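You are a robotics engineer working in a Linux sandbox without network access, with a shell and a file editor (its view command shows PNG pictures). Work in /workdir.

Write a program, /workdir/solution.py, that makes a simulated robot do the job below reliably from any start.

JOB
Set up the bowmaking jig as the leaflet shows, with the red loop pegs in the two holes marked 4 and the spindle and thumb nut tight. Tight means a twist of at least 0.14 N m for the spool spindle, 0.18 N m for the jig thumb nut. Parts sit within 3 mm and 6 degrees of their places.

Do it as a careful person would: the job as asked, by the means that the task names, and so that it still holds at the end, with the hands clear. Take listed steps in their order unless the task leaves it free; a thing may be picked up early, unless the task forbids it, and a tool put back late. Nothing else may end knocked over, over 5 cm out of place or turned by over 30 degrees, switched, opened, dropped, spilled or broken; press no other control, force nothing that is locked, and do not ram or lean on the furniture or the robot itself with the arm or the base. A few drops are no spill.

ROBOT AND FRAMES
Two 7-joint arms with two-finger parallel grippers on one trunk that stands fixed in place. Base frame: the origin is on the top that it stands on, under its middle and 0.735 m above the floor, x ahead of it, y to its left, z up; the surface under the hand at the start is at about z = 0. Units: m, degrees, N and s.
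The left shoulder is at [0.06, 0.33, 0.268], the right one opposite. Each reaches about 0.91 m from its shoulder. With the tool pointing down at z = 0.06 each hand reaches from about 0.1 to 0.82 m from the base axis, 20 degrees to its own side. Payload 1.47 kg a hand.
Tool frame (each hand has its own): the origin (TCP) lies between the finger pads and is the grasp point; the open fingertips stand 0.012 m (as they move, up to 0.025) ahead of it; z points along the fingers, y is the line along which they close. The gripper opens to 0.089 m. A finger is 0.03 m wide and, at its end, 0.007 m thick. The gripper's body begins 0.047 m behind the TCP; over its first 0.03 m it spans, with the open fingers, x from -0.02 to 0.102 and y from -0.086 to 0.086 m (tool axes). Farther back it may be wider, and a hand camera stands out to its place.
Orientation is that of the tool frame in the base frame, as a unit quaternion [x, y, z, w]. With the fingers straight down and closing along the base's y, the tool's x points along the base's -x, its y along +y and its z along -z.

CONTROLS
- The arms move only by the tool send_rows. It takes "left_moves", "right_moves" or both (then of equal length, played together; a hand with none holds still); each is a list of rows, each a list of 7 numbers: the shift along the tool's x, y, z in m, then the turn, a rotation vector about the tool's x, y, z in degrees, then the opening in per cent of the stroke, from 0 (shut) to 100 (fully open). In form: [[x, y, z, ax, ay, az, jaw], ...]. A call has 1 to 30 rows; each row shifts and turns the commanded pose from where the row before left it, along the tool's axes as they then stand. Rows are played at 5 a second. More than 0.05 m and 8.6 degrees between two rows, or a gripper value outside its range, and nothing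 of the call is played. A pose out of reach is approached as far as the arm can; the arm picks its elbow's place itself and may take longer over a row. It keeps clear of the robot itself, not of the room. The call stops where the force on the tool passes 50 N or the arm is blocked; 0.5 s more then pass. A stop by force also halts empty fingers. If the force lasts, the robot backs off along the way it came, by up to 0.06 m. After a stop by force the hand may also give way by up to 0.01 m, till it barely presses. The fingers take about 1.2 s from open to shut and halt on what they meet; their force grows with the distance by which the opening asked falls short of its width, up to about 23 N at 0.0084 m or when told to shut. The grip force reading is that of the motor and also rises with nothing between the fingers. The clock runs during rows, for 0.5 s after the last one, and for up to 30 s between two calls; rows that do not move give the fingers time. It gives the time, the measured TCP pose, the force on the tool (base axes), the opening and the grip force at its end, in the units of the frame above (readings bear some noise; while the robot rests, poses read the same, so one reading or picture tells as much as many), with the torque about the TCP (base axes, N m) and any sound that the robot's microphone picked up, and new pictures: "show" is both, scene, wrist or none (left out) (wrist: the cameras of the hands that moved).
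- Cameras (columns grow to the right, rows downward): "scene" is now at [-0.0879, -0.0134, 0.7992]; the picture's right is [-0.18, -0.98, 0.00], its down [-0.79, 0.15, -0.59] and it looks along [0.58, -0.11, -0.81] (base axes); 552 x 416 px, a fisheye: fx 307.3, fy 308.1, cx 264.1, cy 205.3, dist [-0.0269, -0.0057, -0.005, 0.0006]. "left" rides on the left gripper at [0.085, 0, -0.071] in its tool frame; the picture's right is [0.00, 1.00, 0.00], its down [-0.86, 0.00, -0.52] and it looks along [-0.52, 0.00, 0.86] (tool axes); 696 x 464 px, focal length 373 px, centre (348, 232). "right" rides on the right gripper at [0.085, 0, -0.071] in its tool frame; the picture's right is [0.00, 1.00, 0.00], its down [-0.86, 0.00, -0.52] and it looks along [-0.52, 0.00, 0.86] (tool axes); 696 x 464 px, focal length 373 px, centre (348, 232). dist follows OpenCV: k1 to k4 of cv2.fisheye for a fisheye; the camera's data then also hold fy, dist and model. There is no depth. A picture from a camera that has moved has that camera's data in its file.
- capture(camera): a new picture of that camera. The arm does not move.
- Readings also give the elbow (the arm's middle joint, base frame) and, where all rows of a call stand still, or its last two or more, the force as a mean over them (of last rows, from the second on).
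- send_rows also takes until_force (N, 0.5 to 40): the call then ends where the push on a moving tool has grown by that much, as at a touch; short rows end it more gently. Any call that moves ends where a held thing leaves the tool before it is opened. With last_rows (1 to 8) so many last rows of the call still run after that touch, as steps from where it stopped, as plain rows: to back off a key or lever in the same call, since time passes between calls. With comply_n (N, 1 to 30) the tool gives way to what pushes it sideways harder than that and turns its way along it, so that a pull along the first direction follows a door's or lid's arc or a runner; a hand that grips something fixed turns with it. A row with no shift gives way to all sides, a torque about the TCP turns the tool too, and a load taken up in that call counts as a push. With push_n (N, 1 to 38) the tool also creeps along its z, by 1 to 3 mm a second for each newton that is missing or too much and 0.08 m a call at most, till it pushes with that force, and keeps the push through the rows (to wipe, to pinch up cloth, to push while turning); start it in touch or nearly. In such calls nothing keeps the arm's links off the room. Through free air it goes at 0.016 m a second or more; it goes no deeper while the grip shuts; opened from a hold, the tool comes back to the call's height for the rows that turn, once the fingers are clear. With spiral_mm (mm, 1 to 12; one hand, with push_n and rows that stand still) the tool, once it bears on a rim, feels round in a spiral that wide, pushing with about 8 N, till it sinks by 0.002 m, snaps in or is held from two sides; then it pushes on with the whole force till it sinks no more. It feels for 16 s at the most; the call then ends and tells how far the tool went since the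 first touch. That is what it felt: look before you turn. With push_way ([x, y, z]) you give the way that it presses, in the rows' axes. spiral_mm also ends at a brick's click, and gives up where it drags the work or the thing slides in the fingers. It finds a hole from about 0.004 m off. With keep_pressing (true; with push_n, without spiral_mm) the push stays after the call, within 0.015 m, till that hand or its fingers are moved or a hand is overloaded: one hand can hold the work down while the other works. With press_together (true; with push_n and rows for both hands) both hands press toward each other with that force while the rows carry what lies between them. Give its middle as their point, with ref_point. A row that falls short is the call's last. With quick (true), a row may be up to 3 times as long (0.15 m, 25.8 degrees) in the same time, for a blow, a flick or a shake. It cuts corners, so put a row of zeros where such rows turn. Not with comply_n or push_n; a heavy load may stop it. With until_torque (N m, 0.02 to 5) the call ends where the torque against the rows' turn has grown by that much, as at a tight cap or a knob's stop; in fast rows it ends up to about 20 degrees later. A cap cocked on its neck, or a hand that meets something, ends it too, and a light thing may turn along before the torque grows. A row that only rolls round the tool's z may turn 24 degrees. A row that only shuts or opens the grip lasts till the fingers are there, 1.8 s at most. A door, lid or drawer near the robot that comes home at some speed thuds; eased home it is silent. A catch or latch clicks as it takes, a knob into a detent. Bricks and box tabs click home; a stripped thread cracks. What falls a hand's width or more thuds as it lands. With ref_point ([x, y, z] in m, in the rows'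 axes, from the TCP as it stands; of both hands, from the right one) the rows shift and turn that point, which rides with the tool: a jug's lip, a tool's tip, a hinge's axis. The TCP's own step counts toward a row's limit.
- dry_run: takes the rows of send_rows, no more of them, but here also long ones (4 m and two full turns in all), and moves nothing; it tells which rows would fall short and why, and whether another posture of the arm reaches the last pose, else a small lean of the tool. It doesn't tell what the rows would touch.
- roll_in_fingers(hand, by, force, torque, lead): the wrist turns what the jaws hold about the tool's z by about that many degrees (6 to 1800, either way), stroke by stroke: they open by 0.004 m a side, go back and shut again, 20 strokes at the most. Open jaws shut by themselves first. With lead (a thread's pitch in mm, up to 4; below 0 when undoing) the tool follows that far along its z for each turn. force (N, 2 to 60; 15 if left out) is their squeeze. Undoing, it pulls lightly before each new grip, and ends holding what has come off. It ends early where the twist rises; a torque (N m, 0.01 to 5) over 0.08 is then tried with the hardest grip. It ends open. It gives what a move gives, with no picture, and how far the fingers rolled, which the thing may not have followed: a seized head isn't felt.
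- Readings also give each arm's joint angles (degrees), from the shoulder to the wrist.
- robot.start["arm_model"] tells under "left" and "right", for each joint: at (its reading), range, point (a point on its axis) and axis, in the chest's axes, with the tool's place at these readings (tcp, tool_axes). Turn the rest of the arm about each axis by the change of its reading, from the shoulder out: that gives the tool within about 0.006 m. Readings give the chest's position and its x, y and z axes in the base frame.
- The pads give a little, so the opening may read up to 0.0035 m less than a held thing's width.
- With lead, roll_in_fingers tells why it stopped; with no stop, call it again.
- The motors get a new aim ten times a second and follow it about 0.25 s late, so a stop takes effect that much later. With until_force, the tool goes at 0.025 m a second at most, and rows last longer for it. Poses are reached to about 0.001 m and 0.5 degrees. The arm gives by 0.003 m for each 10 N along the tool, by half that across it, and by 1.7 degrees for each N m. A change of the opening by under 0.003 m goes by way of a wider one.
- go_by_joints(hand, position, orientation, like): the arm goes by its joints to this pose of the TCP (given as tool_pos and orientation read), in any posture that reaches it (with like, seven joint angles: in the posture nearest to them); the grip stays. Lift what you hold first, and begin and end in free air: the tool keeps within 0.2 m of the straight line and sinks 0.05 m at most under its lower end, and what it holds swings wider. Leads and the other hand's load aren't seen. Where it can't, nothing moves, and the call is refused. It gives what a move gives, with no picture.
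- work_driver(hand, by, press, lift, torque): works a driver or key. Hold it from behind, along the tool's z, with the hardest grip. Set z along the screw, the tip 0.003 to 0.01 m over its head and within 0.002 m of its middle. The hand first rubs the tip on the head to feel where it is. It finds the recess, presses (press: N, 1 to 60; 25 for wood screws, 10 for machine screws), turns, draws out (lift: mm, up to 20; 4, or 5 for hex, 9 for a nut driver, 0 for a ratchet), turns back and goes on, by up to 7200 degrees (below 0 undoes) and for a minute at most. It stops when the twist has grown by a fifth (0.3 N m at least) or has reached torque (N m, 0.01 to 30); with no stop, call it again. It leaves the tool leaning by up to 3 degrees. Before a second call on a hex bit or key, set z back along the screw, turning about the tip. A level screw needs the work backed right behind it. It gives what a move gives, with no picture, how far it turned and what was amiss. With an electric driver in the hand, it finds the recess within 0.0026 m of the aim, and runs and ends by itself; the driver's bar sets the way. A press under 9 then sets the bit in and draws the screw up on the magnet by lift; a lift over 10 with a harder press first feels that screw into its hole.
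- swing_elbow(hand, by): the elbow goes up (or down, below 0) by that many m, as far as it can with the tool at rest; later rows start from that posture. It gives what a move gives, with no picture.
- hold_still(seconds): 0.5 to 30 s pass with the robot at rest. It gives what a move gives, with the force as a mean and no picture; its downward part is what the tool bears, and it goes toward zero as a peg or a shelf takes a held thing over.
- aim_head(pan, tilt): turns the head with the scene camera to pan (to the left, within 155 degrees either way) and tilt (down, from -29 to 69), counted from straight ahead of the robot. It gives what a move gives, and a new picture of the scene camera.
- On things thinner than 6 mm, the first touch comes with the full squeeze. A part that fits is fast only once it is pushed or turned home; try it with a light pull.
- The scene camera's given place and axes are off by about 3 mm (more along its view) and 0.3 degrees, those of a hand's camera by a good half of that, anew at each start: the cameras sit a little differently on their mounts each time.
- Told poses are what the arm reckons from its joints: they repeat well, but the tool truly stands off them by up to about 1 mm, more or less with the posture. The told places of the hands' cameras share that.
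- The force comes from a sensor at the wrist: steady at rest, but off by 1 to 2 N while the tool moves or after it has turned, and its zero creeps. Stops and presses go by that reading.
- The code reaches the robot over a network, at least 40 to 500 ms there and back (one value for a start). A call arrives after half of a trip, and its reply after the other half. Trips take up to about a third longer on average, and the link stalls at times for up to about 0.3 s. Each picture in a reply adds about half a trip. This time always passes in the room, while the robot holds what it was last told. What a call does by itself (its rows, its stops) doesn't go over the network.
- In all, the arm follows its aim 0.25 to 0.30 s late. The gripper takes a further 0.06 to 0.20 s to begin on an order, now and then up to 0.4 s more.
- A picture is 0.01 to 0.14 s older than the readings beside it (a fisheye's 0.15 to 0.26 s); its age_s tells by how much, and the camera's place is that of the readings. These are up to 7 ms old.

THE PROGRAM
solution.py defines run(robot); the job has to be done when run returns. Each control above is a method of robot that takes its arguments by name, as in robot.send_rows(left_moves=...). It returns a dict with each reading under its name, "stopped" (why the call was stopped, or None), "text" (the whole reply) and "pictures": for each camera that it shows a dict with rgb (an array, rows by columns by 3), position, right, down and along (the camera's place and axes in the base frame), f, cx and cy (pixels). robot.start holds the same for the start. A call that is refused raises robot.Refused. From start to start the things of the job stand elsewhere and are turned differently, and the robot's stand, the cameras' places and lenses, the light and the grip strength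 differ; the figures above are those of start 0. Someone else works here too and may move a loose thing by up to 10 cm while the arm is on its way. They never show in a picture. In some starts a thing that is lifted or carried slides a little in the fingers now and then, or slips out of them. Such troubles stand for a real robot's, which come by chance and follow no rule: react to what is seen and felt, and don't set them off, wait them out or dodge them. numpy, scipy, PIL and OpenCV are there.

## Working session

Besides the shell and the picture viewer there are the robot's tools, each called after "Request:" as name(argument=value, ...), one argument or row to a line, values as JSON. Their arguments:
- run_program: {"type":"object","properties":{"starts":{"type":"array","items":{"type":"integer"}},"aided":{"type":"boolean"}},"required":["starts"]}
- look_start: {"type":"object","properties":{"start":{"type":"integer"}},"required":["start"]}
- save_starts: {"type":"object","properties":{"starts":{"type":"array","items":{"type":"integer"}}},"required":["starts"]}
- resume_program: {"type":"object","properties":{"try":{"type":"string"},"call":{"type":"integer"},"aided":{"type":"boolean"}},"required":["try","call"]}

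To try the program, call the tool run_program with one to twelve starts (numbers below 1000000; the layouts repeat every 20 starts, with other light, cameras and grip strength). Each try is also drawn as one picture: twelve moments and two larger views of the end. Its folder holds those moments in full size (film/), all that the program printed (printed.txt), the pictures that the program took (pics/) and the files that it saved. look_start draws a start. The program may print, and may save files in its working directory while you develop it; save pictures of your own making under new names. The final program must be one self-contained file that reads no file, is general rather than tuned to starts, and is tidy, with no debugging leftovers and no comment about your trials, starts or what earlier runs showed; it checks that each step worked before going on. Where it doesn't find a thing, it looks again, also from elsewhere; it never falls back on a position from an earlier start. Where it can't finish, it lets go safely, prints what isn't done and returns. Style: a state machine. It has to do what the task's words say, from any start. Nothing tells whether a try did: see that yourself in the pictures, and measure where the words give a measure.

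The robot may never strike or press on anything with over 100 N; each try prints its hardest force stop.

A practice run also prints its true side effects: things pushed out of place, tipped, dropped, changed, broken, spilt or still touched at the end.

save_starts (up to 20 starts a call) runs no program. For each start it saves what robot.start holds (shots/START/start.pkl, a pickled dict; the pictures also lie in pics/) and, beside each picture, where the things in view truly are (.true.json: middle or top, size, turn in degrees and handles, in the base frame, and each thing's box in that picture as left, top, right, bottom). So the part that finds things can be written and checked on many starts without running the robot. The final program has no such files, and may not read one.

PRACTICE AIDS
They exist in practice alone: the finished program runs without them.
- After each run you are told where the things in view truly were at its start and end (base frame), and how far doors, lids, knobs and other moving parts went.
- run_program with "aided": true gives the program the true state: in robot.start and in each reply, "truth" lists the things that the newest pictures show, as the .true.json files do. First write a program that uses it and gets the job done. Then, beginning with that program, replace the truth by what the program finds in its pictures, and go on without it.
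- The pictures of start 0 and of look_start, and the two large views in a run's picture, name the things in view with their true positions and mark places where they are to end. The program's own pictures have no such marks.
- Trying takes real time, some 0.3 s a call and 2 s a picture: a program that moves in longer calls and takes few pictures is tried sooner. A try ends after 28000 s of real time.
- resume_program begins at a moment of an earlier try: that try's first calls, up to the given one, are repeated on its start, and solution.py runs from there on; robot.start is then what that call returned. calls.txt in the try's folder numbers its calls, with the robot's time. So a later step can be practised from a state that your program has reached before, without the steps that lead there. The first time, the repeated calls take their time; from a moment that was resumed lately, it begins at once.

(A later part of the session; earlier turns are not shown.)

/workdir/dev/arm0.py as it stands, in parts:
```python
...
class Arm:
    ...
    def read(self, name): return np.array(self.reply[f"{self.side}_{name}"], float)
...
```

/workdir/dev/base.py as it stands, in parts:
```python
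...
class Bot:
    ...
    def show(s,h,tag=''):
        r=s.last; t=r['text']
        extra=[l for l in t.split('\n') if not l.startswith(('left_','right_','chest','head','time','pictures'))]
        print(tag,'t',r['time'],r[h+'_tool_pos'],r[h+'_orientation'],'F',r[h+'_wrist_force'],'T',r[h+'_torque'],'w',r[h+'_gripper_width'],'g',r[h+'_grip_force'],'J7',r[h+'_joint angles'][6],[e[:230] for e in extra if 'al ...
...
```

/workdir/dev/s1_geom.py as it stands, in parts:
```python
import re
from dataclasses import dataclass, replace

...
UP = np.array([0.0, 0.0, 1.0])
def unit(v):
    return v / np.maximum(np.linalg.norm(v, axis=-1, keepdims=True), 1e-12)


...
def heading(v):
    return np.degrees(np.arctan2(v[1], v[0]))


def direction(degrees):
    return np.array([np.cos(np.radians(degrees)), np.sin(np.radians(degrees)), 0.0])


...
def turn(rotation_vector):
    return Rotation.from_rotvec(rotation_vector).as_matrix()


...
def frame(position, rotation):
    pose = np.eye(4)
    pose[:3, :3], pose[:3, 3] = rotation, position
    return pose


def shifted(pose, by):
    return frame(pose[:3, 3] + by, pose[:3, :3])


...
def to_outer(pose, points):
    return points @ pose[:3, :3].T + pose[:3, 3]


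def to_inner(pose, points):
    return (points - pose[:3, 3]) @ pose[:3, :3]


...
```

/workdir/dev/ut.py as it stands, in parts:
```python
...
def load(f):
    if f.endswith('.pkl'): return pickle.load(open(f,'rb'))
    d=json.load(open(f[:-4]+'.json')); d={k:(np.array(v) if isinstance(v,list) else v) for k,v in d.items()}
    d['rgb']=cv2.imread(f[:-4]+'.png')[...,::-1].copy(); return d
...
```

View /tmp/m.png

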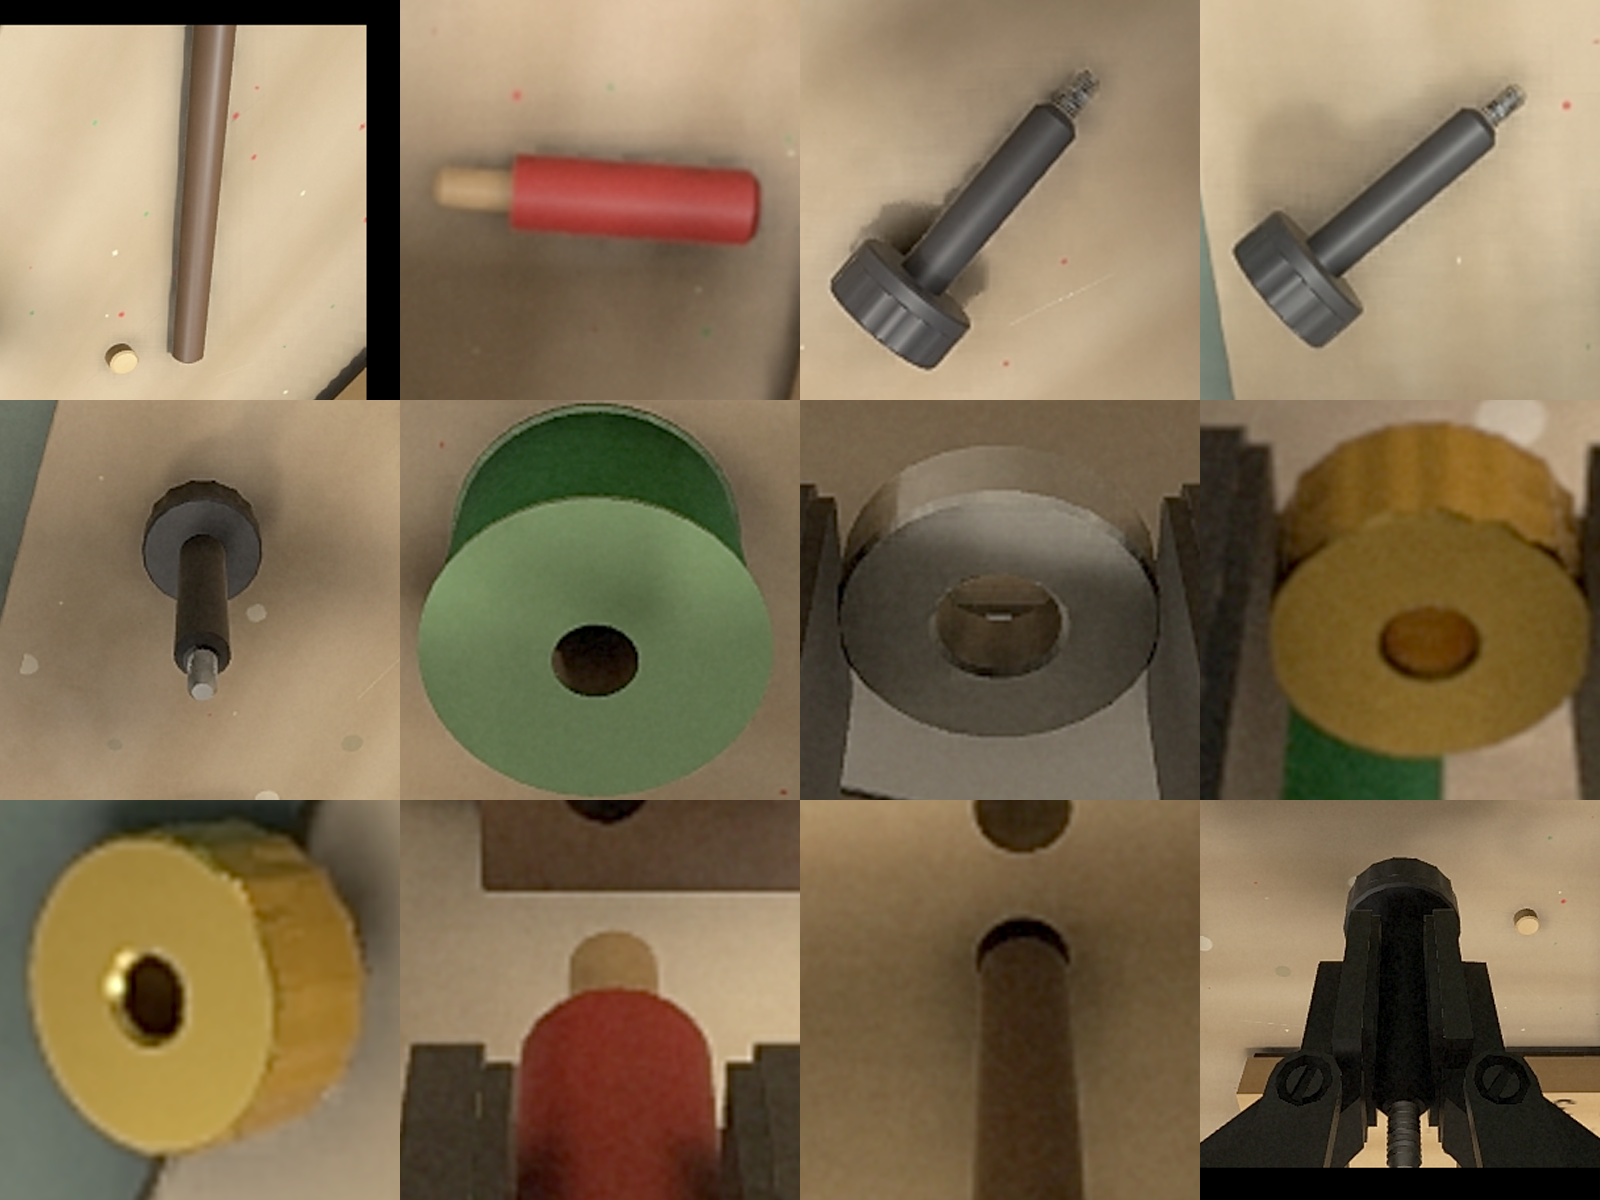

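```bash
cd /workdir
cat > dev/s2_things.py <<'E'
# ---------------------------------------------------------------- the things


@dataclass(frozen=True)
class Part:
    """A round part. Heights run along its axis from its foot."""

    name: str
    barrels: tuple  # (from, to, radius) of the cylinders that make up its shape
    bore: float = 0.0  # radius of the through hole

    @property
    def length(self):
        return max(top for _, top, _ in self.barrels)

    @property
    def radius(self):
        return max(radius for _, _, radius in self.barrels)


DOWEL = Part("dowel", ((0.001, 0.119, 0.005), (0.0, 0.12, 0.004)))
PEG = Part("loop peg", ((0.015, 0.064, 0.008), (0.015, 0.066, 0.0062), (0.0015, 0.015, 0.004), (0.0, 0.015, 0.0028)))
SPINDLE = Part("spindle", ((0.0005, 0.0135, 0.0156), (0.0, 0.0625, 0.006), (0.0, 0.075, 0.003)))
SPOOL = Part("spool", ((0.0, 0.002, 0.028), (0.04, 0.042, 0.028), (0.0, 0.042, 0.0265)), 0.0065)
WASHER = Part("washer", ((0.0, 0.009, 0.0168),), 0.0066)
NUT = Part("thumb nut", ((0.0, 0.012, 0.0127),), 0.0036)

# The jig's frame has its origin on the jig's top at the zero mark; the numerals lie toward -x.
INCH = 0.0254
JIG_TOP = 0.035
BOARD_TOP = 0.009
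JIG_HOLES = np.array([[side * 0.009, 0.0, 0.00525] for side in (1, -1)]
                     + [[0.0, mark * INCH, 0.00425] for mark in (-5, -4, -3, -2, 2, 3, 4, 5)])  # x, y, radius
STUD = np.array([0.0, -0.185, 0.0])
NUMERALS_X = -0.035
JIG_AREA = (-0.048, 0.048, -0.23, 0.15)  # x from, x to, y from, y to
BOARD_AREA = (-0.22, 0.355, -0.48, 0.40)
LEAFLET_AREA = (0.155, 0.355, -0.255, 0.175)
LEAFLET_SLOPE = 1.4


def within(points, area, margin=0.0):
    x, y = points[..., 0], points[..., 1]
    return (x > area[0] - margin) & (x < area[1] + margin) & (y > area[2] - margin) & (y < area[3] + margin)


def grid(area, step, z=0.0):
    x, y = np.meshgrid(np.arange(area[0], area[1], step), np.arange(area[2], area[3], step), indexing="ij")
    return np.dstack([x, y, np.full_like(x, z)])


# The hand, in its tool frame.
STROKE = 0.089
PAD_HALF_WIDTH = 0.015
CAMERA = frame([0.085, 0.0, -0.071], np.array([[0.0, -0.855, -0.519], [1.0, 0.0, 0.0], [0.0, -0.519, 0.855]]))


def fingertip(opening):
    """How far the fingertips stand ahead of the TCP; they swing on a parallel linkage."""
    return np.sqrt(0.055 ** 2 - ((opening - 0.018) / 2) ** 2) - 0.03


def finger_blocks(opening):
    """The boxes (x, y, z ranges) that make up the finger on the +y side."""
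    inner, tip = opening / 2, fingertip(opening)
    return [((-PAD_HALF_WIDTH, PAD_HALF_WIDTH), (inner, inner + 0.008), (tip - 0.02, tip)),
            ((-PAD_HALF_WIDTH, PAD_HALF_WIDTH), (inner, inner + 0.013), (tip - 0.045, tip - 0.02)),
            ((-0.018, 0.018), (inner, inner + 0.04), (tip - 0.065, tip - 0.045))]


E
cat > dev/s3_vision.py <<'E'
# ---------------------------------------------------------------- vision


class Picture:
    """One view of a hand's camera. `mount` corrects the camera's told place."""

    def __init__(self, data, mount, opening):
        self.rgb = cv2.GaussianBlur(data["rgb"].astype(np.float32), (0, 0), 0.7)
        self.told = frame(data["position"], np.column_stack([data["right"], data["down"], data["along"]]))
        self.mount = mount
        self.focal, self.centre = data["f"], np.array([data["cx"], data["cy"]]) - 0.5
        self.clear = np.ones(self.rgb.shape[:2], np.float32)
        tool = self.told @ np.linalg.inv(CAMERA)
        for block, side in product(finger_blocks(opening), (1, -1)):
            corners = self.project(to_outer(tool, np.array(list(product(*block))) * [1, side, 1]))
            cv2.fillConvexPoly(self.clear, cv2.convexHull(np.int32(corners)), 0)
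        self.clear = cv2.erode(self.clear, np.ones((9, 9), np.uint8))

    @property
    def camera(self):
        return self.told @ self.mount

    @property
    def eye(self):
        return self.camera[:3, 3]

    def project(self, points):
        seen = to_inner(self.camera, points)
        return self.centre + self.focal * seen[..., :2] / np.maximum(seen[..., 2:], 1e-3)

    def on_level(self, pixels, z):
        """The points at height z that these pixels show."""
        rays = np.insert((pixels - self.centre) / self.focal, 2, 1.0, axis=-1) @ self.camera[:3, :3].T
        return self.eye + rays * (z - self.eye[2]) / np.minimum(rays[..., 2:], -1e-3)

    def shows(self, points):
        return sample(self.clear, self.project(points)) > 0.99


def sample(image, pixels):
    flat = np.clip(pixels, -9, 9999).astype(np.float32).reshape(-1, pixels.shape[-2] if pixels.ndim > 2 else 1, 2)
    values = cv2.remap(image, flat, None, cv2.INTER_LINEAR)
    return values.reshape(pixels.shape[:-1] + image.shape[2:])


def circle(centre, radius, spacing=0.0015):
    """Points and tangents of a circle about the z direction."""
    angles = np.linspace(0, 2 * np.pi, max(16, int(2 * np.pi * radius / spacing)), endpoint=False)
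    outward = np.column_stack([np.cos(angles), np.sin(angles), 0 * angles])
    return centre + radius * outward, np.cross(UP, outward)


def nearest_edges(picture, points, tangents, reach):
    """For outline points: how many pixels off the picture's edge lies, how clear it is, and d(pixels)/d(point)."""
    pixels = picture.project(points)
    along = unit(picture.project(points + 1e-4 * tangents) - pixels)
    normals = np.column_stack([along[:, 1], -along[:, 0]])
    offsets = np.arange(-int(4 * reach) - 2, int(4 * reach) + 3) / 2
    lines = pixels[:, None] + normals[:, None] * offsets[:, None]
    colours = sample(picture.rgb, lines)
    change = np.gradient(colours, 0.5, axis=1)
    level = ndimage.uniform_filter1d(colours.mean(2), 9, axis=1)[..., None] + 12
    shade = (change * unit(colours + 12)).sum(2, keepdims=True) * unit(colours + 12)
    strength = np.linalg.norm((shade + 3 * (change - shade)) / level, axis=2)
    peaks = (strength >= np.roll(strength, 1, 1)) & (strength > np.roll(strength, -1, 1))
    peaks[:, [0, -1]] = False
    merit = peaks * strength / (strength + 0.15) * np.exp(-0.5 * (offsets / reach) ** 2)
    best, row = np.clip(merit.argmax(1), 1, len(offsets) - 2), np.arange(len(points))
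    before, here, after = (strength[row, best + k] for k in (-1, 0, 1))
    found = offsets[best] + np.clip(0.25 * (after - before) / np.maximum(2 * here - before - after, 1e-6), -0.25, 0.25)
    visible = sample(picture.clear, lines).min(1) > 0.99
    clarity = np.where(visible, merit[row, best], np.nan)
    seen = to_inner(picture.camera, points)
    slope = np.column_stack([normals, -(normals * seen[:, :2]).sum(1) / seen[:, 2]]) * picture.focal / seen[:, 2:]
    return found, clarity, slope @ picture.camera[:3, :3].T


def nudge(step):
    return frame(step[:3], turn(step[3:]))


def fit_outline(pictures, pose, outline, spread, reach=4.0, mount_spread=np.zeros(6)):
    """Move `pose` till its outline lies on the pictures' edges; returns it and how well it does, from 0 to 1.

    `spread` is how far it may be off along and about its own axes (m, degrees). With `mount_spread`,
    the pictures' common camera mount is corrected as well.
    """
    spreads = np.tile([1, 1, 1, *np.radians([1, 1, 1])], 2) * np.concatenate([spread, mount_spread])
    state, start, mount, clarities = np.zeros(12), pose, pictures[0].mount, []
    for window in np.geomspace(reach, 1.0, 10).tolist() + [1.0] * 3:
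        slopes, misses, clarities = [], [], []
        for picture in pictures:
            points, tangents = outline(pose, picture.eye)
            if len(points) == 0:
                continue
            miss, clarity, slope = nearest_edges(picture, points, tangents, window)
            of_pose = [slope @ start[:3, :3], np.cross(points - pose[:3, 3], slope) @ start[:3, :3]]
            of_mount = [-slope @ picture.camera[:3, :3], np.cross(slope, points - picture.eye) @ picture.camera[:3, :3]]
            slopes.append(np.hstack(of_pose + of_mount) * spreads)
            misses.append(miss)
            clarities.append(clarity)
        if not clarities or np.isfinite(np.concatenate(clarities)).sum() < 12:
            return start, 0.0
        slope, miss, clarity = np.vstack(slopes), np.concatenate(misses), np.nan_to_num(np.concatenate(clarities))
        step = np.zeros(12)
        for _ in range(4):
            weighted = slope.T * clarity / (1 + ((miss - slope @ step) / (0.5 * window)) ** 2) ** 2 / window ** 2
            step = np.linalg.solve(weighted @ slope + np.eye(12), weighted @ miss - state)
        state += step
        pose = start @ nudge((state * spreads)[:6])
        if mount_spread.any():
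            for picture in pictures:
                picture.mount = mount @ nudge((state * spreads)[6:])
    return pose, float(np.nanmean(np.concatenate(clarities)))


def hole_outline(jig, eye):
    points, tangents = map(np.vstack, zip(*[circle([x, y, 0.0], radius) for x, y, radius in JIG_HOLES]))
    return to_outer(jig, points), tangents @ jig[:3, :3].T


def dark_spots(picture):
    """Places at the height of the jig's top that look like its holes."""
    step = 0.0015
    points = shifted(np.eye(4), picture.on_level(picture.centre, JIG_TOP))
    points = to_outer(points, grid((-0.36, 0.36, -0.36, 0.36), step))
    light = np.log(sample(picture.rgb[..., 0], picture.project(points)) + 12)
    ring = cv2.circle(np.zeros((13, 13), np.uint8), (6, 6), 5, 1)
    depth = ndimage.percentile_filter(light, 25, footprint=ring) - cv2.GaussianBlur(light, (0, 0), 1.3)
    depth = cv2.GaussianBlur(depth * picture.shows(points), (0, 0), 0.8)
    return points[(depth > 0.3) & (depth == ndimage.maximum_filter(depth, 7))]


def find_jig(pictures):
    """The jig's frame from its pattern of holes and the side on which its numerals stand, or None."""
    holes, best, most = JIG_HOLES * [1, 1, 0], None, 6
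    for picture in pictures:
        spots = dark_spots(picture)
        for a, b in combinations(spots, 2):
            if abs(np.linalg.norm(b - a) - 4 * INCH) < 0.004:
                jig = frame((a + b) / 2, turn(UP * np.radians(heading(b - a) - 90)))
                gaps = np.linalg.norm(to_outer(jig, holes)[:, None] - spots, axis=2).min(1)
                count = np.sum(gaps < 0.004) - gaps[:2].sum()
                if count > most:
                    best, most = (picture, jig), count
    if best is None:
        return None
    picture, jig = best
    strip = grid((NUMERALS_X - 0.006, NUMERALS_X + 0.006, -0.135, 0.135), 0.001)

    def lettering(pose):
        points = to_outer(pose, strip)
        light = np.log(sample(picture.rgb[..., 0], picture.project(points)) + 12)
        steps = np.abs(light[:, 2:] - light[:, :-2])[picture.shows(points)[:, 1:-1]]
        return np.minimum(steps, 0.3).mean() if steps.size else 0.0

    return max((jig, jig @ nudge([0, 0, 0, 0, 0, np.pi])), key=lettering)


E
sed -i 's/^from dataclasses import dataclass, replace/from dataclasses import dataclass, replace\nfrom itertools import combinations, product/' dev/s1_geom.py
cat > dev/lib.py <<'E'
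import sys,pickle,glob,os,time
sys.path.insert(0,'/workdir/dev')
exec(''.join(open('/workdir/dev/'+f).read() for f in ('s1_geom.py','s2_things.py','s3_vision.py')),globals())
np.set_printoptions(suppress=True,linewidth=200)
RUNS=sorted(glob.glob('/workdir/runs/01[01]_start*'))
def raw(f): return pickle.load(open(f,'rb'))
def pic(f,mount=None):
    d=raw(f); p=Picture(d,np.eye(4) if mount is None else mount,d['width']); p.d=d; p.name=f; return p
def truejig(r):
    t=[t for f in glob.glob(r+'/survey*.pkl') for t in raw(f)['truth'] if t['name']=='bowmaking jig'][0]
    return np.array([t['centre'][0],t['centre'][1]+0.04,0.035])
E
cat > /tmp/t1.py <<'E'
sys=__import__('sys'); sys.path.insert(0,'/workdir/dev')
from lib import *
M={}
for r in RUNS:
    ps=[pic(f) for f in sorted(glob.glob(r+'/survey*.pkl'))]
    t=time.time(); jig=find_jig(ps); T=truejig(r)
    print(r[-8:],((jig[:3,3]-T)*1000).round(1),round(heading(jig[:,0]),1),[None if (j:=find_jig([p])) is None else int(heading(j[:,0])) for p in ps],round(time.time()-t,1))
    for s in('left','right'):
        cs=[pic(f) for f in sorted(glob.glob(r+f'/cal_{s}*.pkl'))]
        js=[find_jig([c]) for c in cs]
        j,q=fit_outline(cs,jig,hole_outline,[.004,.004,.0005,.1,.1,1.5],8,np.array([.002,.002,.002,.2,.2,.2]))
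        m=cs[0].mount; M[r,s]=m; M[r]=j
        loc=[fit_outline([c],j,hole_outline,[.002,.002,0,0,0,.3],2) for c in cs]
        print('  ',s,((j[:3,3]-T)*1000).round(2),round(heading(j[:,0]),2),'q',round(q,2),'mount',(m[:3,3]*1000).round(1),Rotation.from_matrix(m[:3,:3]).as_rotvec(degrees=True).round(2),'loc',*[((l[:2,3]-j[:2,3])*1000).round(2) for l,_ in loc],[j is not None for j in js])
pickle.dump(M,open('/workdir/dev/mounts.pk','wb'))
E
python3 /tmp/t1.py
```

```text
_start10 [0.5 0.6 0. ] 0.0 [0, 0, None, None] 1.0
   left [ 0.5   0.39 -0.08] 0.46 q 0.36 mount [ 0.4 -1.5 -2.3] [ 0.02 -0.   -0.  ] loc [-0.01  0.16] [ 0.03 -0.05] [ 0.08 -0.18] [True, True, True]
   right [ 0.16  0.44 -0.11] 0.04 q 0.48 mount [-0.2  0.7 -1.6] [-0.05 -0.07 -0.04] loc [0.03 0.  ] [ 0.19 -0.11] [-0.19  0.04] [True, False, True]
_start11 [-2.5  0.1 -0. ] 0.0 [0, 0, None, None] 0.8
   left [-0.07  0.14  0.1 ] -0.23 q 0.75 mount [-0.8 -1.9  0.8] [ 0.07 -0.01  0.  ] loc [-0.12  0.  ] [0.08 0.1 ] [0.04 0.12] [True, True, True]
   right [0.09 1.41 0.06] -0.04 q 0.72 mount [ 1.  -0.5  0.7] [-0.03  0.03 -0.01] loc [-0.02 -0.  ] [-0.14  0.09] [ 0.03 -0.01] [True, False, True]
_start16 [-1.3 -0.3  0. ] 0.0 [0, 0, None, None] 1.4
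   left [-1.09  0.28  0.12] 0.02 q 0.52 mount [0.8 0.4 2.5] [0.02 0.07 0.03] loc [0.01 0.06] [0.18 0.21] [-0.07 -0.07] [True, True, True]
   right [-1.63 -0.12 -0.07] -0.24 q 0.81 mount [-1.9  0.6 -1. ] [-0.04 -0.03  0.01] loc [-0.01  0.01] [0.   0.01] [ 0.02 -0.02] [True, False, True]
_start25 [ 0.2  0.6 -0. ] 0.0 [0, 0, None, None] 1.5
   left [-0.01  0.21  0.07] 0.16 q 0.67 mount [1.7 0.2 1.4] [-0.1   0.09  0.03] loc [-0.01 -0.06] [0.09 0.04] [-0.19  0.13] [True, True, True]
   right [1.12 0.92 0.26] -0.28 q 0.77 mount [ 0.4 -1.   4.2] [ 0.16  0.02 -0.01] loc [ 0.1  -0.05] [-0.03 -0.01] [-0.01  0.01] [False, False, True]
1_start4 [-0.7 -2.9 -0. ] 0.0 [0, None, 0, 0] 1.4
   left [ 1.78 -0.06  0.16] -0.09 q 0.6 mount [-0.2 -0.7  2.6] [0.08 0.02 0.01] loc [-0.03 -0.02] [0.06 0.07] [ 0.04 -0.03] [True, True, True]
   right [1.24 0.3  0.1 ] 0.01 q 0.73 mount [-0.4  0.1  2. ] [ 0.06 -0.02 -0.01] loc [-0.07  0.04] [-0.02  0.06] [-0.06  0.01] [True, True, True]
_start42 [ 0.6  0.4 -0. ] 0.0 [None, None, 0, 0] 1.6
   left [0.65 1.32 0.12] -0.06 q 0.74 mount [-1.7 -0.2  2.1] [-0.01  0.01  0.03] loc [-0.01 -0.02] [-0.02 -0.01] [0. 0.] [True, True, True]
   right [ 1.22  0.61 -0.03] -0.1 q 0.8 mount [-0.1 -0.7 -1. ] [-0.04  0.04  0.02] loc [-0.03 -0.  ] [-0.02  0.16] [ 0.01 -0.01] [True, True, True]
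1_start6 [ 1.  -0.8  0. ] -0.8 [0, 0, None, None] 1.5
   left [ 0.37 -0.77  0.02] -0.14 q 0.53 mount [ 0.  -0.1  0.4] [-0.06 -0.01  0.01] loc [-0.01  0.01] [-0.02 -0.12] [0.09 0.17] [True, True, True]
   right [-0.75  2.19 -0.04] -0.11 q 0.52 mount [ 0.1 -0.1 -0.7] [ 0.01 -0.07 -0.02] loc [0.02 0.02] [-0.05 -0.06] [-0.12  0.11] [True, True, True]
_start68 [ 3.2 -2.4  0. ] 0.0 [0, 0, None, None] 1.5
   left [ 0.69 -1.5   0.08] -0.08 q 0.74 mount [-1.2  0.6  1.8] [-0.05 -0.02  0.  ] loc [0.01 0.04] [-0.11  0.  ] [-0.02  0.19] [True, True, True]
   right [ 1.06 -0.04 -0.03] -0.05 q 0.44 mount [-0.3 -0.7 -0.9] [-0.1  -0.02  0.  ] loc [-0.03 -0.23] [-0.23  0.2 ] [-0.03  0.4 ] [True, True, True]
```

```bash
cd /workdir; cat >> dev/lib.py <<'E'
def mounts(): return pickle.load(open('/workdir/dev/mounts.pk','rb'))
def draw(p,sets=(),c=None,s=None,out=400,mask=True,label=''):
    """crop of size s around pixel c with outline point sets drawn"""
    h,w=p.rgb.shape[:2]
    if c is None: c=(w/2,h/2); k=out/w; size=(out,int(h*k))
    else: k=out/s; size=(out,out)
    M=np.array([[k,0,size[0]/2-c[0]*k],[0,k,size[1]/2-c[1]*k]])
    im=255*(np.clip(p.rgb,0,255)/255)**0.75
    if mask: im=im+(1-p.clear)[...,None]*np.array([0,0,60.])
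    im=np.clip(cv2.warpAffine(im.astype(np.float32),M,size,flags=cv2.INTER_CUBIC),0,255).astype(np.uint8)
    for pts,col in zip(sets,[(0,255,255),(255,0,255),(255,255,0),(0,255,0),(255,0,0),(255,255,255)]*9):
        for u in p.project(pts)@M[:,:2].T+M[:,2]:
            if np.abs(u).max()<1e4: cv2.circle(im,(int(u[0]*8),int(u[1]*8)),6,col,-1,cv2.LINE_AA,3)
    cv2.putText(im,label,(2,12),0,0.42,(255,255,255),1)
    return im
def sheet(ims,cols,f='/tmp/m.png'):
    h=max(i.shape[0] for i in ims); ims=[np.pad(i,((0,h-i.shape[0]),(0,0),(0,0))) for i in ims]
    ims=ims+[ims[0]*0]*(-len(ims)%cols)
    cv2.imwrite(f,np.vstack([np.hstack(ims[i:i+cols]) for i in range(0,len(ims),cols)])[...,::-1])
E
cat > /tmp/t2.py <<'E'
sys=__import__('sys'); sys.path.insert(0,'/workdir/dev')
from lib import *
M=mounts(); ims=[]
for r,s in ((RUNS[0],'left'),(RUNS[7],'right')):
  for k in range(3):
    p=pic(r+f'/cal_{s}{k}.pkl',M[r,s]); j,q=fit_outline([p],M[r],hole_outline,[.003,.003,0,0,0,.5],5)
    ims.append(draw(p,[hole_outline(j,0)[0]],p.project(to_outer(j,np.array([0,0.04,0]))),220,label=f'{q:.2f}'))
r=RUNS[2]
for n,s in (('dowel0_over','left'),('washer_open','left'),('spool_held','right'),('spindle_held','right'),('peg0_b','left'),('washer_held','left')):
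    ims.append(draw(pic(r+f'/{n}.pkl',M[r,s])))
sheet(ims,3)
E
python3 /tmp/t2.py
```

```text
(no output)
```

View /tmp/m.png

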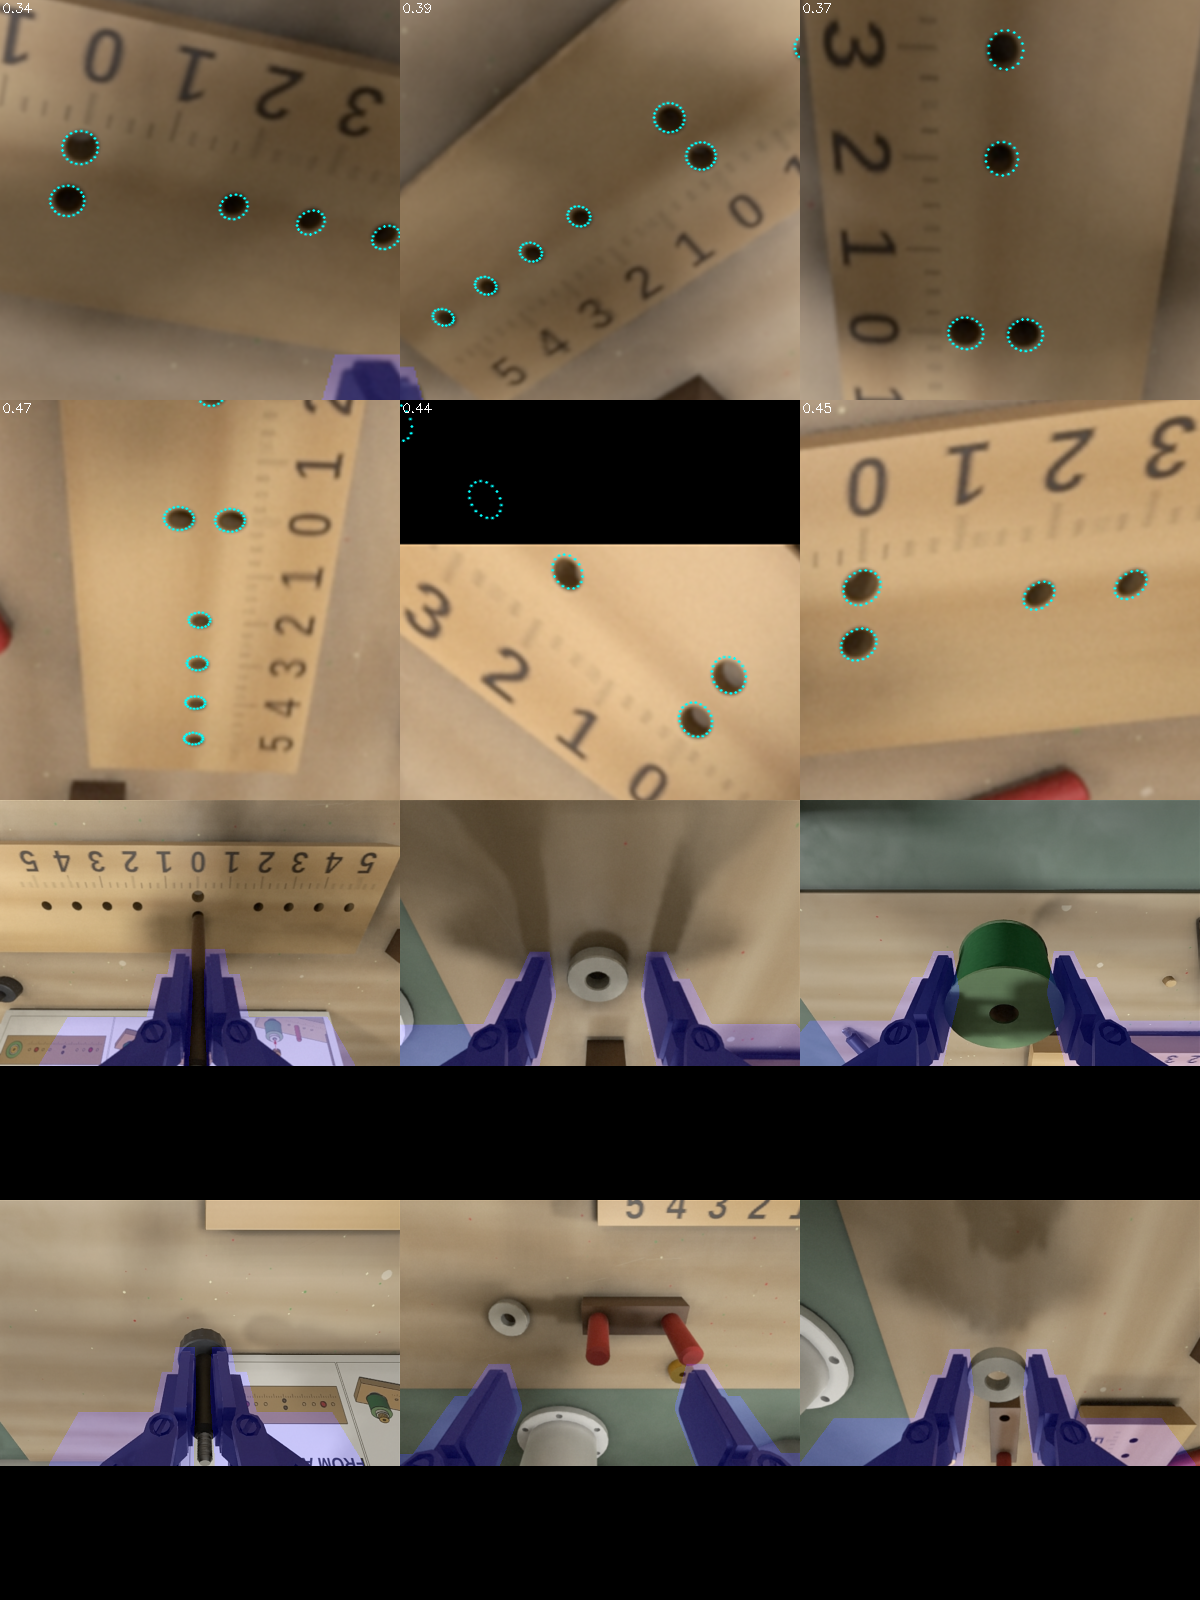

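```bash
cd /workdir; python3 - <<'E'
s=open('dev/s3_vision.py').read()
s=s.replace("""    level = ndimage.uniform_filter1d(colours.mean(2), 9, axis=1)[..., None] + 12
""","""    level = ndimage.uniform_filter1d(colours.mean(2), 9, axis=1) + 12
""")
s=s.replace("np.linalg.norm((shade + 3 * (change - shade)) / level, axis=2)","np.linalg.norm(shade + 3 * (change - shade), axis=2)")
s=s.replace("strength / (strength + 0.15)","strength / (strength + 0.15 * level)")
s=s.replace("tool = self.told @ np","tool = self.camera @ np")
s=s.replace('''def dark_spots(picture):''','''def pierced(part, points, rays):
    """Whether lines through these points (in the part's frame) pass through the part."""
    hit = np.zeros(len(points), bool)
    closest = -(points[:, :2] * rays[:, :2]).sum(1) / ((rays[:, :2] ** 2).sum(1) + 1e-12)
    for low, high, radius in part.barrels:
        ends = (np.array([[low], [high]]) - points[:, 2]) / (rays[:, 2] + 1e-12)
        way = np.clip(closest, ends.min(0), ends.max(0))
        hit |= np.linalg.norm(points[:, :2] + way[:, None] * rays[:, :2], axis=1) < radius
    return hit


def part_outline(part, pose, eye, hidden_below=0.0):
    """Points and tangents of the part's silhouette and, for a ring, of the face that it shows."""
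    eye = to_inner(pose, eye)
    pieces = []
    for low, high, radius in part.barrels:
        pieces += [circle(UP * z, radius) for z in (low, high)]
        aside = np.degrees(np.arccos(min(1.0, radius / (np.hypot(*eye[:2]) + 1e-9))))
        heights = np.arange(low + 0.001, high, 0.002)[:, None] * UP
        pieces += [(heights + radius * direction(heading(eye) + s * aside), 0 * heights + UP) for s in (1, -1)]
    points, tangents = map(np.vstack, zip(*pieces))
    rays = unit(points - eye)
    across = 0.00015 * unit(np.cross(tangents, rays))
    on_rim = pierced(part, points + across, rays) != pierced(part, points - across, rays)
    if part.bore and not 0 < eye[2] < part.length:
        face = UP * part.length * (eye[2] > 0)
        on_rim |= np.abs(points[:, 2] - face[2]) < 1e-6
        on_rim &= np.hypot(points[:, 0], points[:, 1]) > part.radius - 1e-4 - np.abs(tangents[:, 2])
        pieces = [(points[on_rim], tangents[on_rim]), circle(face, part.bore, 0.001)]
    else:
        pieces = [(points[on_rim], tangents[on_rim])]
    points, tangents = map(np.vstack, zip(*pieces))
    shown = points[:, 2] >= hidden_below - 1e-6
    return to_outer(pose, points[shown]), tangents[shown] @ pose[:3, :3].T


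def silhouette(part, pose, picture, corner, shape, barrels=None):
    """The part's shadow in a window of the picture whose top left pixel is `corner`."""
    mask = np.zeros(shape, np.uint8)
    for low, high, radius in barrels or part.barrels:
        rims = np.vstack([circle(UP * z, radius, 0.006)[0] for z in (low, high)])
        pixels = np.clip(picture.project(to_outer(pose, rims)) - corner, -2000, 2000)
        cv2.fillConvexPoly(mask, cv2.convexHull(np.int32(pixels * 16)), 1, shift=4)
    return mask


def dark_spots(picture):''')
open('dev/s3_vision.py','w').write(s)
s=open('dev/s2_things.py').read()
s=s.replace("(inner, inner + 0.04)","(inner, inner + 0.03)")
open('dev/s2_things.py','w').write(s)
E
python3 /tmp/t1.py | cut -c1-150 | grep -v ^_ | grep -v ^1_
cat >> dev/lib.py <<'E'
KIND={'tall dowel':DOWEL,'loop peg':PEG,'spool spindle':SPINDLE,'wide ribbon spool':SPOOL,'tension washer':WASHER,'jig thumb nut':NUT}
def allpics(pat='*'):
    M=mounts()
    for r in RUNS:
        for f in sorted(glob.glob(r+f'/{pat}.pkl')):
            if 'scene' in f or 'tmp' in f: continue
            p=pic(f,M[r,raw(f)['side']]); p.jig=M[r]; p.short=f.split('start')[-1][:-4]; yield p
E
cat > /tmp/t3.py <<'E'
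sys=__import__('sys'); sys.path.insert(0,'/workdir/dev')
from lib import *
D={}; rng=np.random.default_rng(0)
for p in allpics():
    if any(k in p.name for k in('grip','open')): continue
    g=to_outer(p.jig,grid(BOARD_AREA,0.01,BOARD_TOP-JIG_TOP)); gi=to_inner(p.jig,g)
    ok=p.shows(g)&~within(gi,LEAFLET_AREA,0.01)&~within(gi,JIG_AREA,0.01)
    if ok.sum()<30: continue
    L=np.log(p.rgb+6); c=sample(L,p.project(g[ok])); ref=np.median(c-c[:,1:2],0)+np.median(c[:,1])
    F=L-ref; F=np.dstack([F[...,0]-F[...,1],F[...,2]-F[...,1],F.mean(2)])
    def add(k,v):
        if len(v): D.setdefault(k,[]).append(v[rng.integers(len(v),size=60)])
    add('board',sample(F,p.project(g[ok]))); D.setdefault('ref',[]).append(np.array([[ref[0]-ref[1],ref[2]-ref[1],ref[1]]]))
    g=to_outer(p.jig,grid((-0.3,0.1,-0.62,0.5),0.01,-JIG_TOP)); ok=p.shows(g)&~within(to_inner(p.jig,g),BOARD_AREA,0.02)&(g[...,0]>0.14)
    add('mat',sample(F,p.project(g[ok])) if ok.any() else [])
    g=to_outer(p.jig,grid((0.015,0.045,-0.22,0.14),0.005)); ok=p.shows(g); add('jig',sample(F,p.project(g[ok])) if ok.any() else [])
    for t in p.d['truth']:
        if t['name'] in KIND and t['tilt']<2:
            P=KIND[t['name']]; pose=frame(np.array(t['centre'])-UP*P.length/2,np.eye(3))
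            b={DOWEL:[(0.025,0.12,0.004)],PEG:[(0.018,0.065,0.007)],SPINDLE:[(0,0.013,0.014),(0,0.06,0.005)],SPOOL:[(0,0.042,0.026)],WASHER:[(0.008,0.009,0.015)],NUT:[(0.003,0.012,0.011)]}[P]
            m=cv2.erode(silhouette(P,pose,p,0,p.clear.shape,b),np.ones((3,3)))
            if P.bore: m&=1-silhouette(P,pose,p,0,p.clear.shape,[(P.length-1e-4,P.length,P.bore+0.002)])
            if m.sum()>30 and (m*p.clear).sum()>0.9*m.sum(): add(P.name,F[(m>0)&(p.clear>0)])
D={k:np.vstack(v) for k,v in D.items()}; pickle.dump(D,open('/tmp/D.pk','wb'))
for k,v in D.items(): print(k,len(v),*[np.percentile(v[:,i],[3,16,50,84,97]).round(2) for i in range(3)])
ims=[]
cols={'board':(200,160,100),'mat':(0,120,120),'jig':(255,255,255),'dowel':(140,60,20),'loop peg':(255,0,0),'spindle':(120,120,255),'spool':(0,255,0),'washer':(255,0,255),'thumb nut':(255,255,0)}
for a,b,ra,rb in((0,1,(-1.3,1.6),(-1.5,0.9)),(0,2,(-1.3,1.6),(-2.5,1)),(1,2,(-1.5,.9),(-2.5,1))):
    im=np.zeros((550,550,3),np.uint8)
    for i in range(2500):
      for k,c in cols.items():
        v=D[k][rng.integers(len(D[k]))]; x=int((v[a]-ra[0])/(ra[1]-ra[0])*550); y=int((rb[1]-v[b])/(rb[1]-rb[0])*550)
        if 0<=x<550 and 0<=y<550: im[y:y+2,x:x+2]=c
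    ims.append(im)
sheet(ims,3)
E
python3 /tmp/t3.py
```

```text
   left [ 0.38  0.46 -0.15] 0.39 q 0.52 mount [ 0.2 -1.2 -3.5] [ 0.03 -0.04 -0.02] loc [0.07 0.16] [0.06 0.17] [ 0.04 -0.14] [True, True, True]
   right [ 0.11  0.42 -0.1 ] 0.04 q 0.63 mount [-0.6  0.5 -1.6] [-0.06 -0.05 -0.02] loc [ 0.08 -0.03] [-0.02 -0.03] [-0.05  0.03] [True, False, True]
   left [-0.23  0.27  0.13] -0.29 q 0.82 mount [-0.9 -2.3  1. ] [-0.04  0.01  0.01] loc [ 0.05 -0.01] [-0.04 -0.03] [-0.    0.04] [True, True, True]
   right [-0.02  1.13  0.09] -0.03 q 0.81 mount [ 1.  -0.9  1. ] [-0.08  0.03 -0.02] loc [-0.09 -0.05] [-0.04  0.14] [ 0.13 -0.02] [True, False, True]
   left [-1.11  0.26  0.14] -0.05 q 0.68 mount [0.8 0.1 2.6] [0.01 0.08 0.03] loc [-0.09 -0.02] [0.08 0.05] [ 0.04 -0.04] [True, True, True]
   right [-1.7  -0.23 -0.05] -0.21 q 0.84 mount [-1.9  0.3 -0.8] [-0.11 -0.02  0.02] loc [-0.02  0.  ] [0.04 0.03] [ 0.02 -0.01] [True, False, True]
   left [-0.11  0.23  0.09] 0.15 q 0.79 mount [1.8 0.1 1.8] [-0.05  0.07  0.02] loc [ 0.01 -0.03] [-0.02  0.04] [0.01 0.03] [True, True, True]
   right [1.12 0.82 0.28] -0.26 q 0.83 mount [ 0.4 -1.1  4.5] [ 0.18  0.02 -0.  ] loc [ 0.1  -0.02] [-0.01 -0.03] [-0.01  0.03] [False, False, True]
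   left [ 1.68 -0.08  0.2 ] -0.06 q 0.75 mount [-0.4 -1.2  3. ] [0.02 0.05 0.04] loc [ 0.   -0.03] [-0.1  -0.02] [-0.09  0.08] [True, True, True]
   right [1.19 0.22 0.13] 0.08 q 0.81 mount [-0.2 -0.   2.3] [ 0.06 -0.06 -0.03] loc [0.05 0.01] [-0.   -0.02] [-0.03 -0.  ] [True, True, True]
   left [0.64 1.21 0.14] -0.04 q 0.81 mount [-1.8 -0.   2.6] [0.09 0.03 0.05] loc [-0.03 -0.04] [-0.07  0.04] [ 0.03 -0.  ] [True, True, True]
   right [ 1.22  0.51 -0.02] -0.08 q 0.84 mount [-0.4 -0.8 -1. ] [-0.05  0.1   0.06] loc [-0.13 -0.02] [0.01 0.07] [ 0.06 -0.03] [True, True, True]
   left [ 0.46 -0.77  0.04] -0.2 q 0.69 mount [-0.2 -0.2  0.7] [-0.03 -0.01  0.01] loc [ 0.02 -0.16] [-0.03 -0.11] [-0.02  0.15] [True, True, True]
   right [-0.87  2.17  0.01] -0.05 q 0.67 mount [-0.3 -0.3 -0. ] [ 0.04 -0.05  0.  ] loc [ 0.13 -0.09] [-0.13 -0.01] [0.03 0.04] [True, True, True]
   left [ 0.58 -1.37  0.11] -0.13 q 0.81 mount [-1.2  0.2  2.1] [-0.17 -0.02  0.01] loc [0.02 0.05] [ 0.04 -0.04] [-0.06 -0.03] [True, True, True]
   right [ 0.34 -0.08 -0.03] -0.04 q 0.6 mount [-0.6 -0.2 -0.7] [-0.02 -0.01  0.01] loc [-0.07  0.17] [0.02 0.03] [ 0.02 -0.01] [True, True, True]
board 17220 [-0.24 -0.02 -0.    0.02  0.15] [-0.15 -0.03  0.    0.03  0.1 ] [-1.04 -0.36 -0.    0.16  0.34]
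ref 287 [0.13 0.14 0.18 0.21 0.25] [-0.36 -0.33 -0.28 -0.25 -0.23] [4.61 4.72 4.87 5.03 5.16]
jig 13260 [-0.03  0.    0.03  0.06  0.09] [-0.17 -0.14 -0.1  -0.05  0.  ] [-0.48 -0.02  0.23  0.36  0.5 ]
dowel 5820 [0.05 0.13 0.18 0.22 0.25] [-0.26 -0.2  -0.14 -0.08  0.04] [-1.54 -1.39 -1.11 -0.85 -0.53]
spool 5640 [-1.   -0.92 -0.41 -0.38 -0.36] [-0.6  -0.49 -0.16 -0.14 -0.1 ] [-1.78 -1.46 -0.31 -0.03  0.14]
mat 12120 [-0.32 -0.31 -0.28 -0.25 -0.22] [0.05 0.09 0.11 0.13 0.15] [-0.97 -0.66 -0.43 -0.25 -0.04]
loop peg 12240 [0.61 0.85 1.03 1.1  1.15] [-0.13 -0.07  0.01  0.16  0.22] [-1.49 -1.24 -1.   -0.48 -0.1 ]
thumb nut 6180 [-0.04  0.07  0.11  0.23  0.8 ] [-1.08 -0.91 -0.67 -0.56  0.1 ] [-1.1  -0.79 -0.51 -0.13  0.34]
spindle 3300 [-0.17 -0.15 -0.1  -0.01  0.03] [-0.    0.06  0.2   0.26  0.28] [-1.77 -1.44 -1.08 -0.64 -0.27]
washer 4440 [-0.16 -0.15 -0.13 -0.12 -0.09] [0.11 0.15 0.18 0.21 0.23] [-0.26  0.11  0.39  0.51  0.77]
```

```bash
cd /workdir; ls dev; wc -l dev/s*.py
```

```text
arm0.py
base.py
d1.py
e1.py
e2.py
e3.py
e4.py
e5.py
e6.py
lib.py
mont.py
mounts.pk
s1_geom.py
s2_things.py
s3_vision.py
ut.py
   79 dev/s1_geom.py
   70 dev/s2_things.py
  205 dev/s3_vision.py
  354 total
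```

View /tmp/m.png

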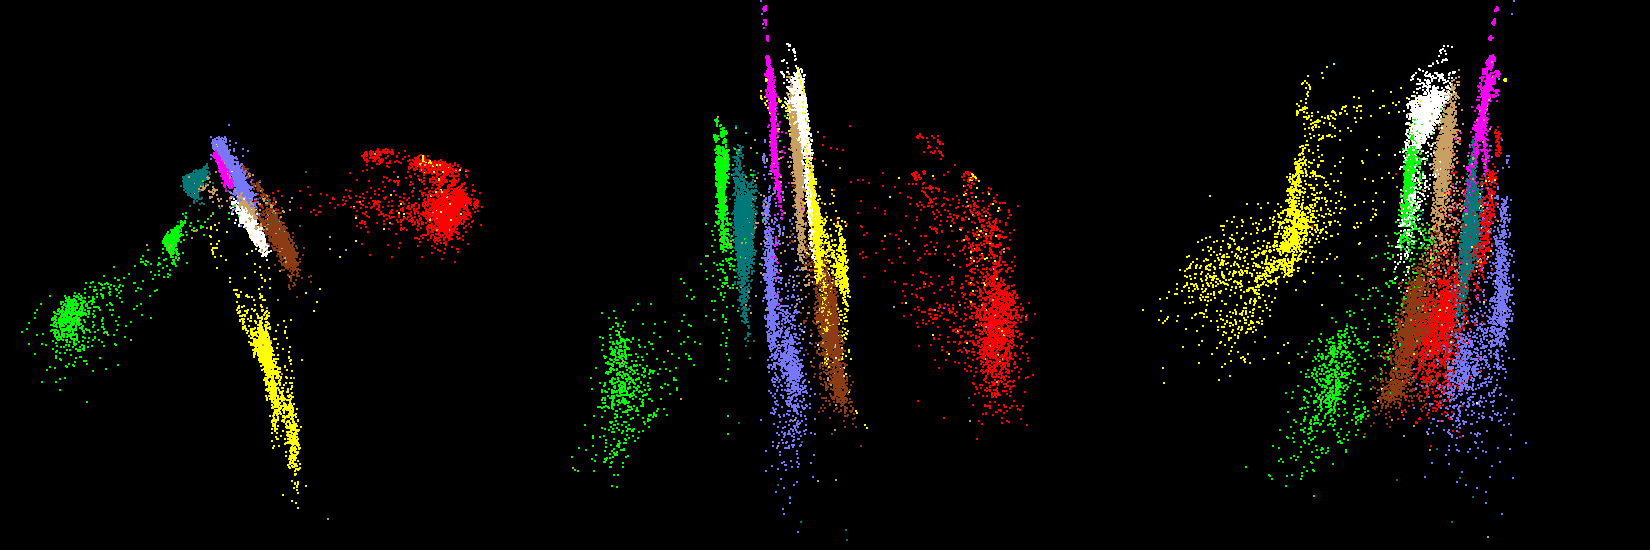

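```bash
cd /workdir; python3 - <<'E'
import pickle,numpy as np
D=pickle.load(open('/tmp/D.pk','rb'))
for k,v in D.items():
    if k=='ref': continue
    w=0.55*v[:,0]-0.83*v[:,1]; t=0.83*v[:,0]+0.55*v[:,1]
    print(f'{k:10}','warm',np.percentile(w,[2,10,50,90,98]).round(2),'tint',np.percentile(t,[2,10,50,90,98]).round(2),'light',np.percentile(v[:,2],[2,10,50,90,98]).round(2))
for k in('board','jig','mat'):
    v=D[k]; v=v[v[:,2]<-0.6]; w=0.55*v[:,0]-0.83*v[:,1]; t=0.83*v[:,0]+0.55*v[:,1]; print('dark',k,np.percentile(w,[10,30,50,70,90]).round(2),np.percentile(t,[10,30,50,70,90]).round(2))
E
```

```text
board      warm [-0.21 -0.05 -0.    0.05  0.25] tint [-0.3  -0.02 -0.    0.01  0.1 ] light [-1.19 -0.52 -0.    0.22  0.38]
jig        warm [-0.02  0.02  0.1   0.16  0.2 ] tint [-0.06 -0.05 -0.03 -0.01  0.01] light [-0.53 -0.24  0.23  0.4   0.53]
dowel      warm [-0.03  0.1   0.22  0.3   0.36] tint [0.02 0.04 0.07 0.1  0.11] light [-1.56 -1.46 -1.11 -0.78 -0.39]
spool      warm [-0.17 -0.13 -0.09 -0.05  0.04] tint [-1.15 -1.07 -0.43 -0.39 -0.34] light [-1.83 -1.56 -0.31  0.02  0.16]
mat        warm [-0.28 -0.27 -0.25 -0.22 -0.17] tint [-0.22 -0.21 -0.18 -0.13 -0.1 ] light [-1.05 -0.75 -0.43 -0.21 -0.02]
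loop peg   warm [0.17 0.33 0.56 0.65 0.7 ] tint [0.44 0.66 0.85 0.95 1.  ] light [-1.53 -1.31 -1.   -0.33  0.03]
thumb nut  warm [0.12 0.45 0.61 0.95 1.06] tint [-0.41 -0.36 -0.29 -0.21  0.86] light [-1.15 -0.87 -0.51  0.03  0.42]
spindle    warm [-0.32 -0.3  -0.22 -0.04  0.03] tint [-0.02  0.    0.02  0.05  0.07] light [-1.84 -1.55 -1.08 -0.52 -0.24]
washer     warm [-0.28 -0.26 -0.22 -0.17 -0.14] tint [-0.03 -0.02 -0.01 -0.    0.  ] light [-0.32 -0.02  0.39  0.57  0.87]
dark board [-0.15  0.03  0.09  0.18  0.45] [-0.32 -0.01  0.02  0.07  0.27]
dark jig [0.17 0.19 0.21 0.22 0.25] [-0.04 -0.03 -0.02 -0.02  0.  ]
dark mat [-0.25 -0.24 -0.23 -0.22 -0.19] [-0.21 -0.2  -0.19 -0.17 -0.14]
```

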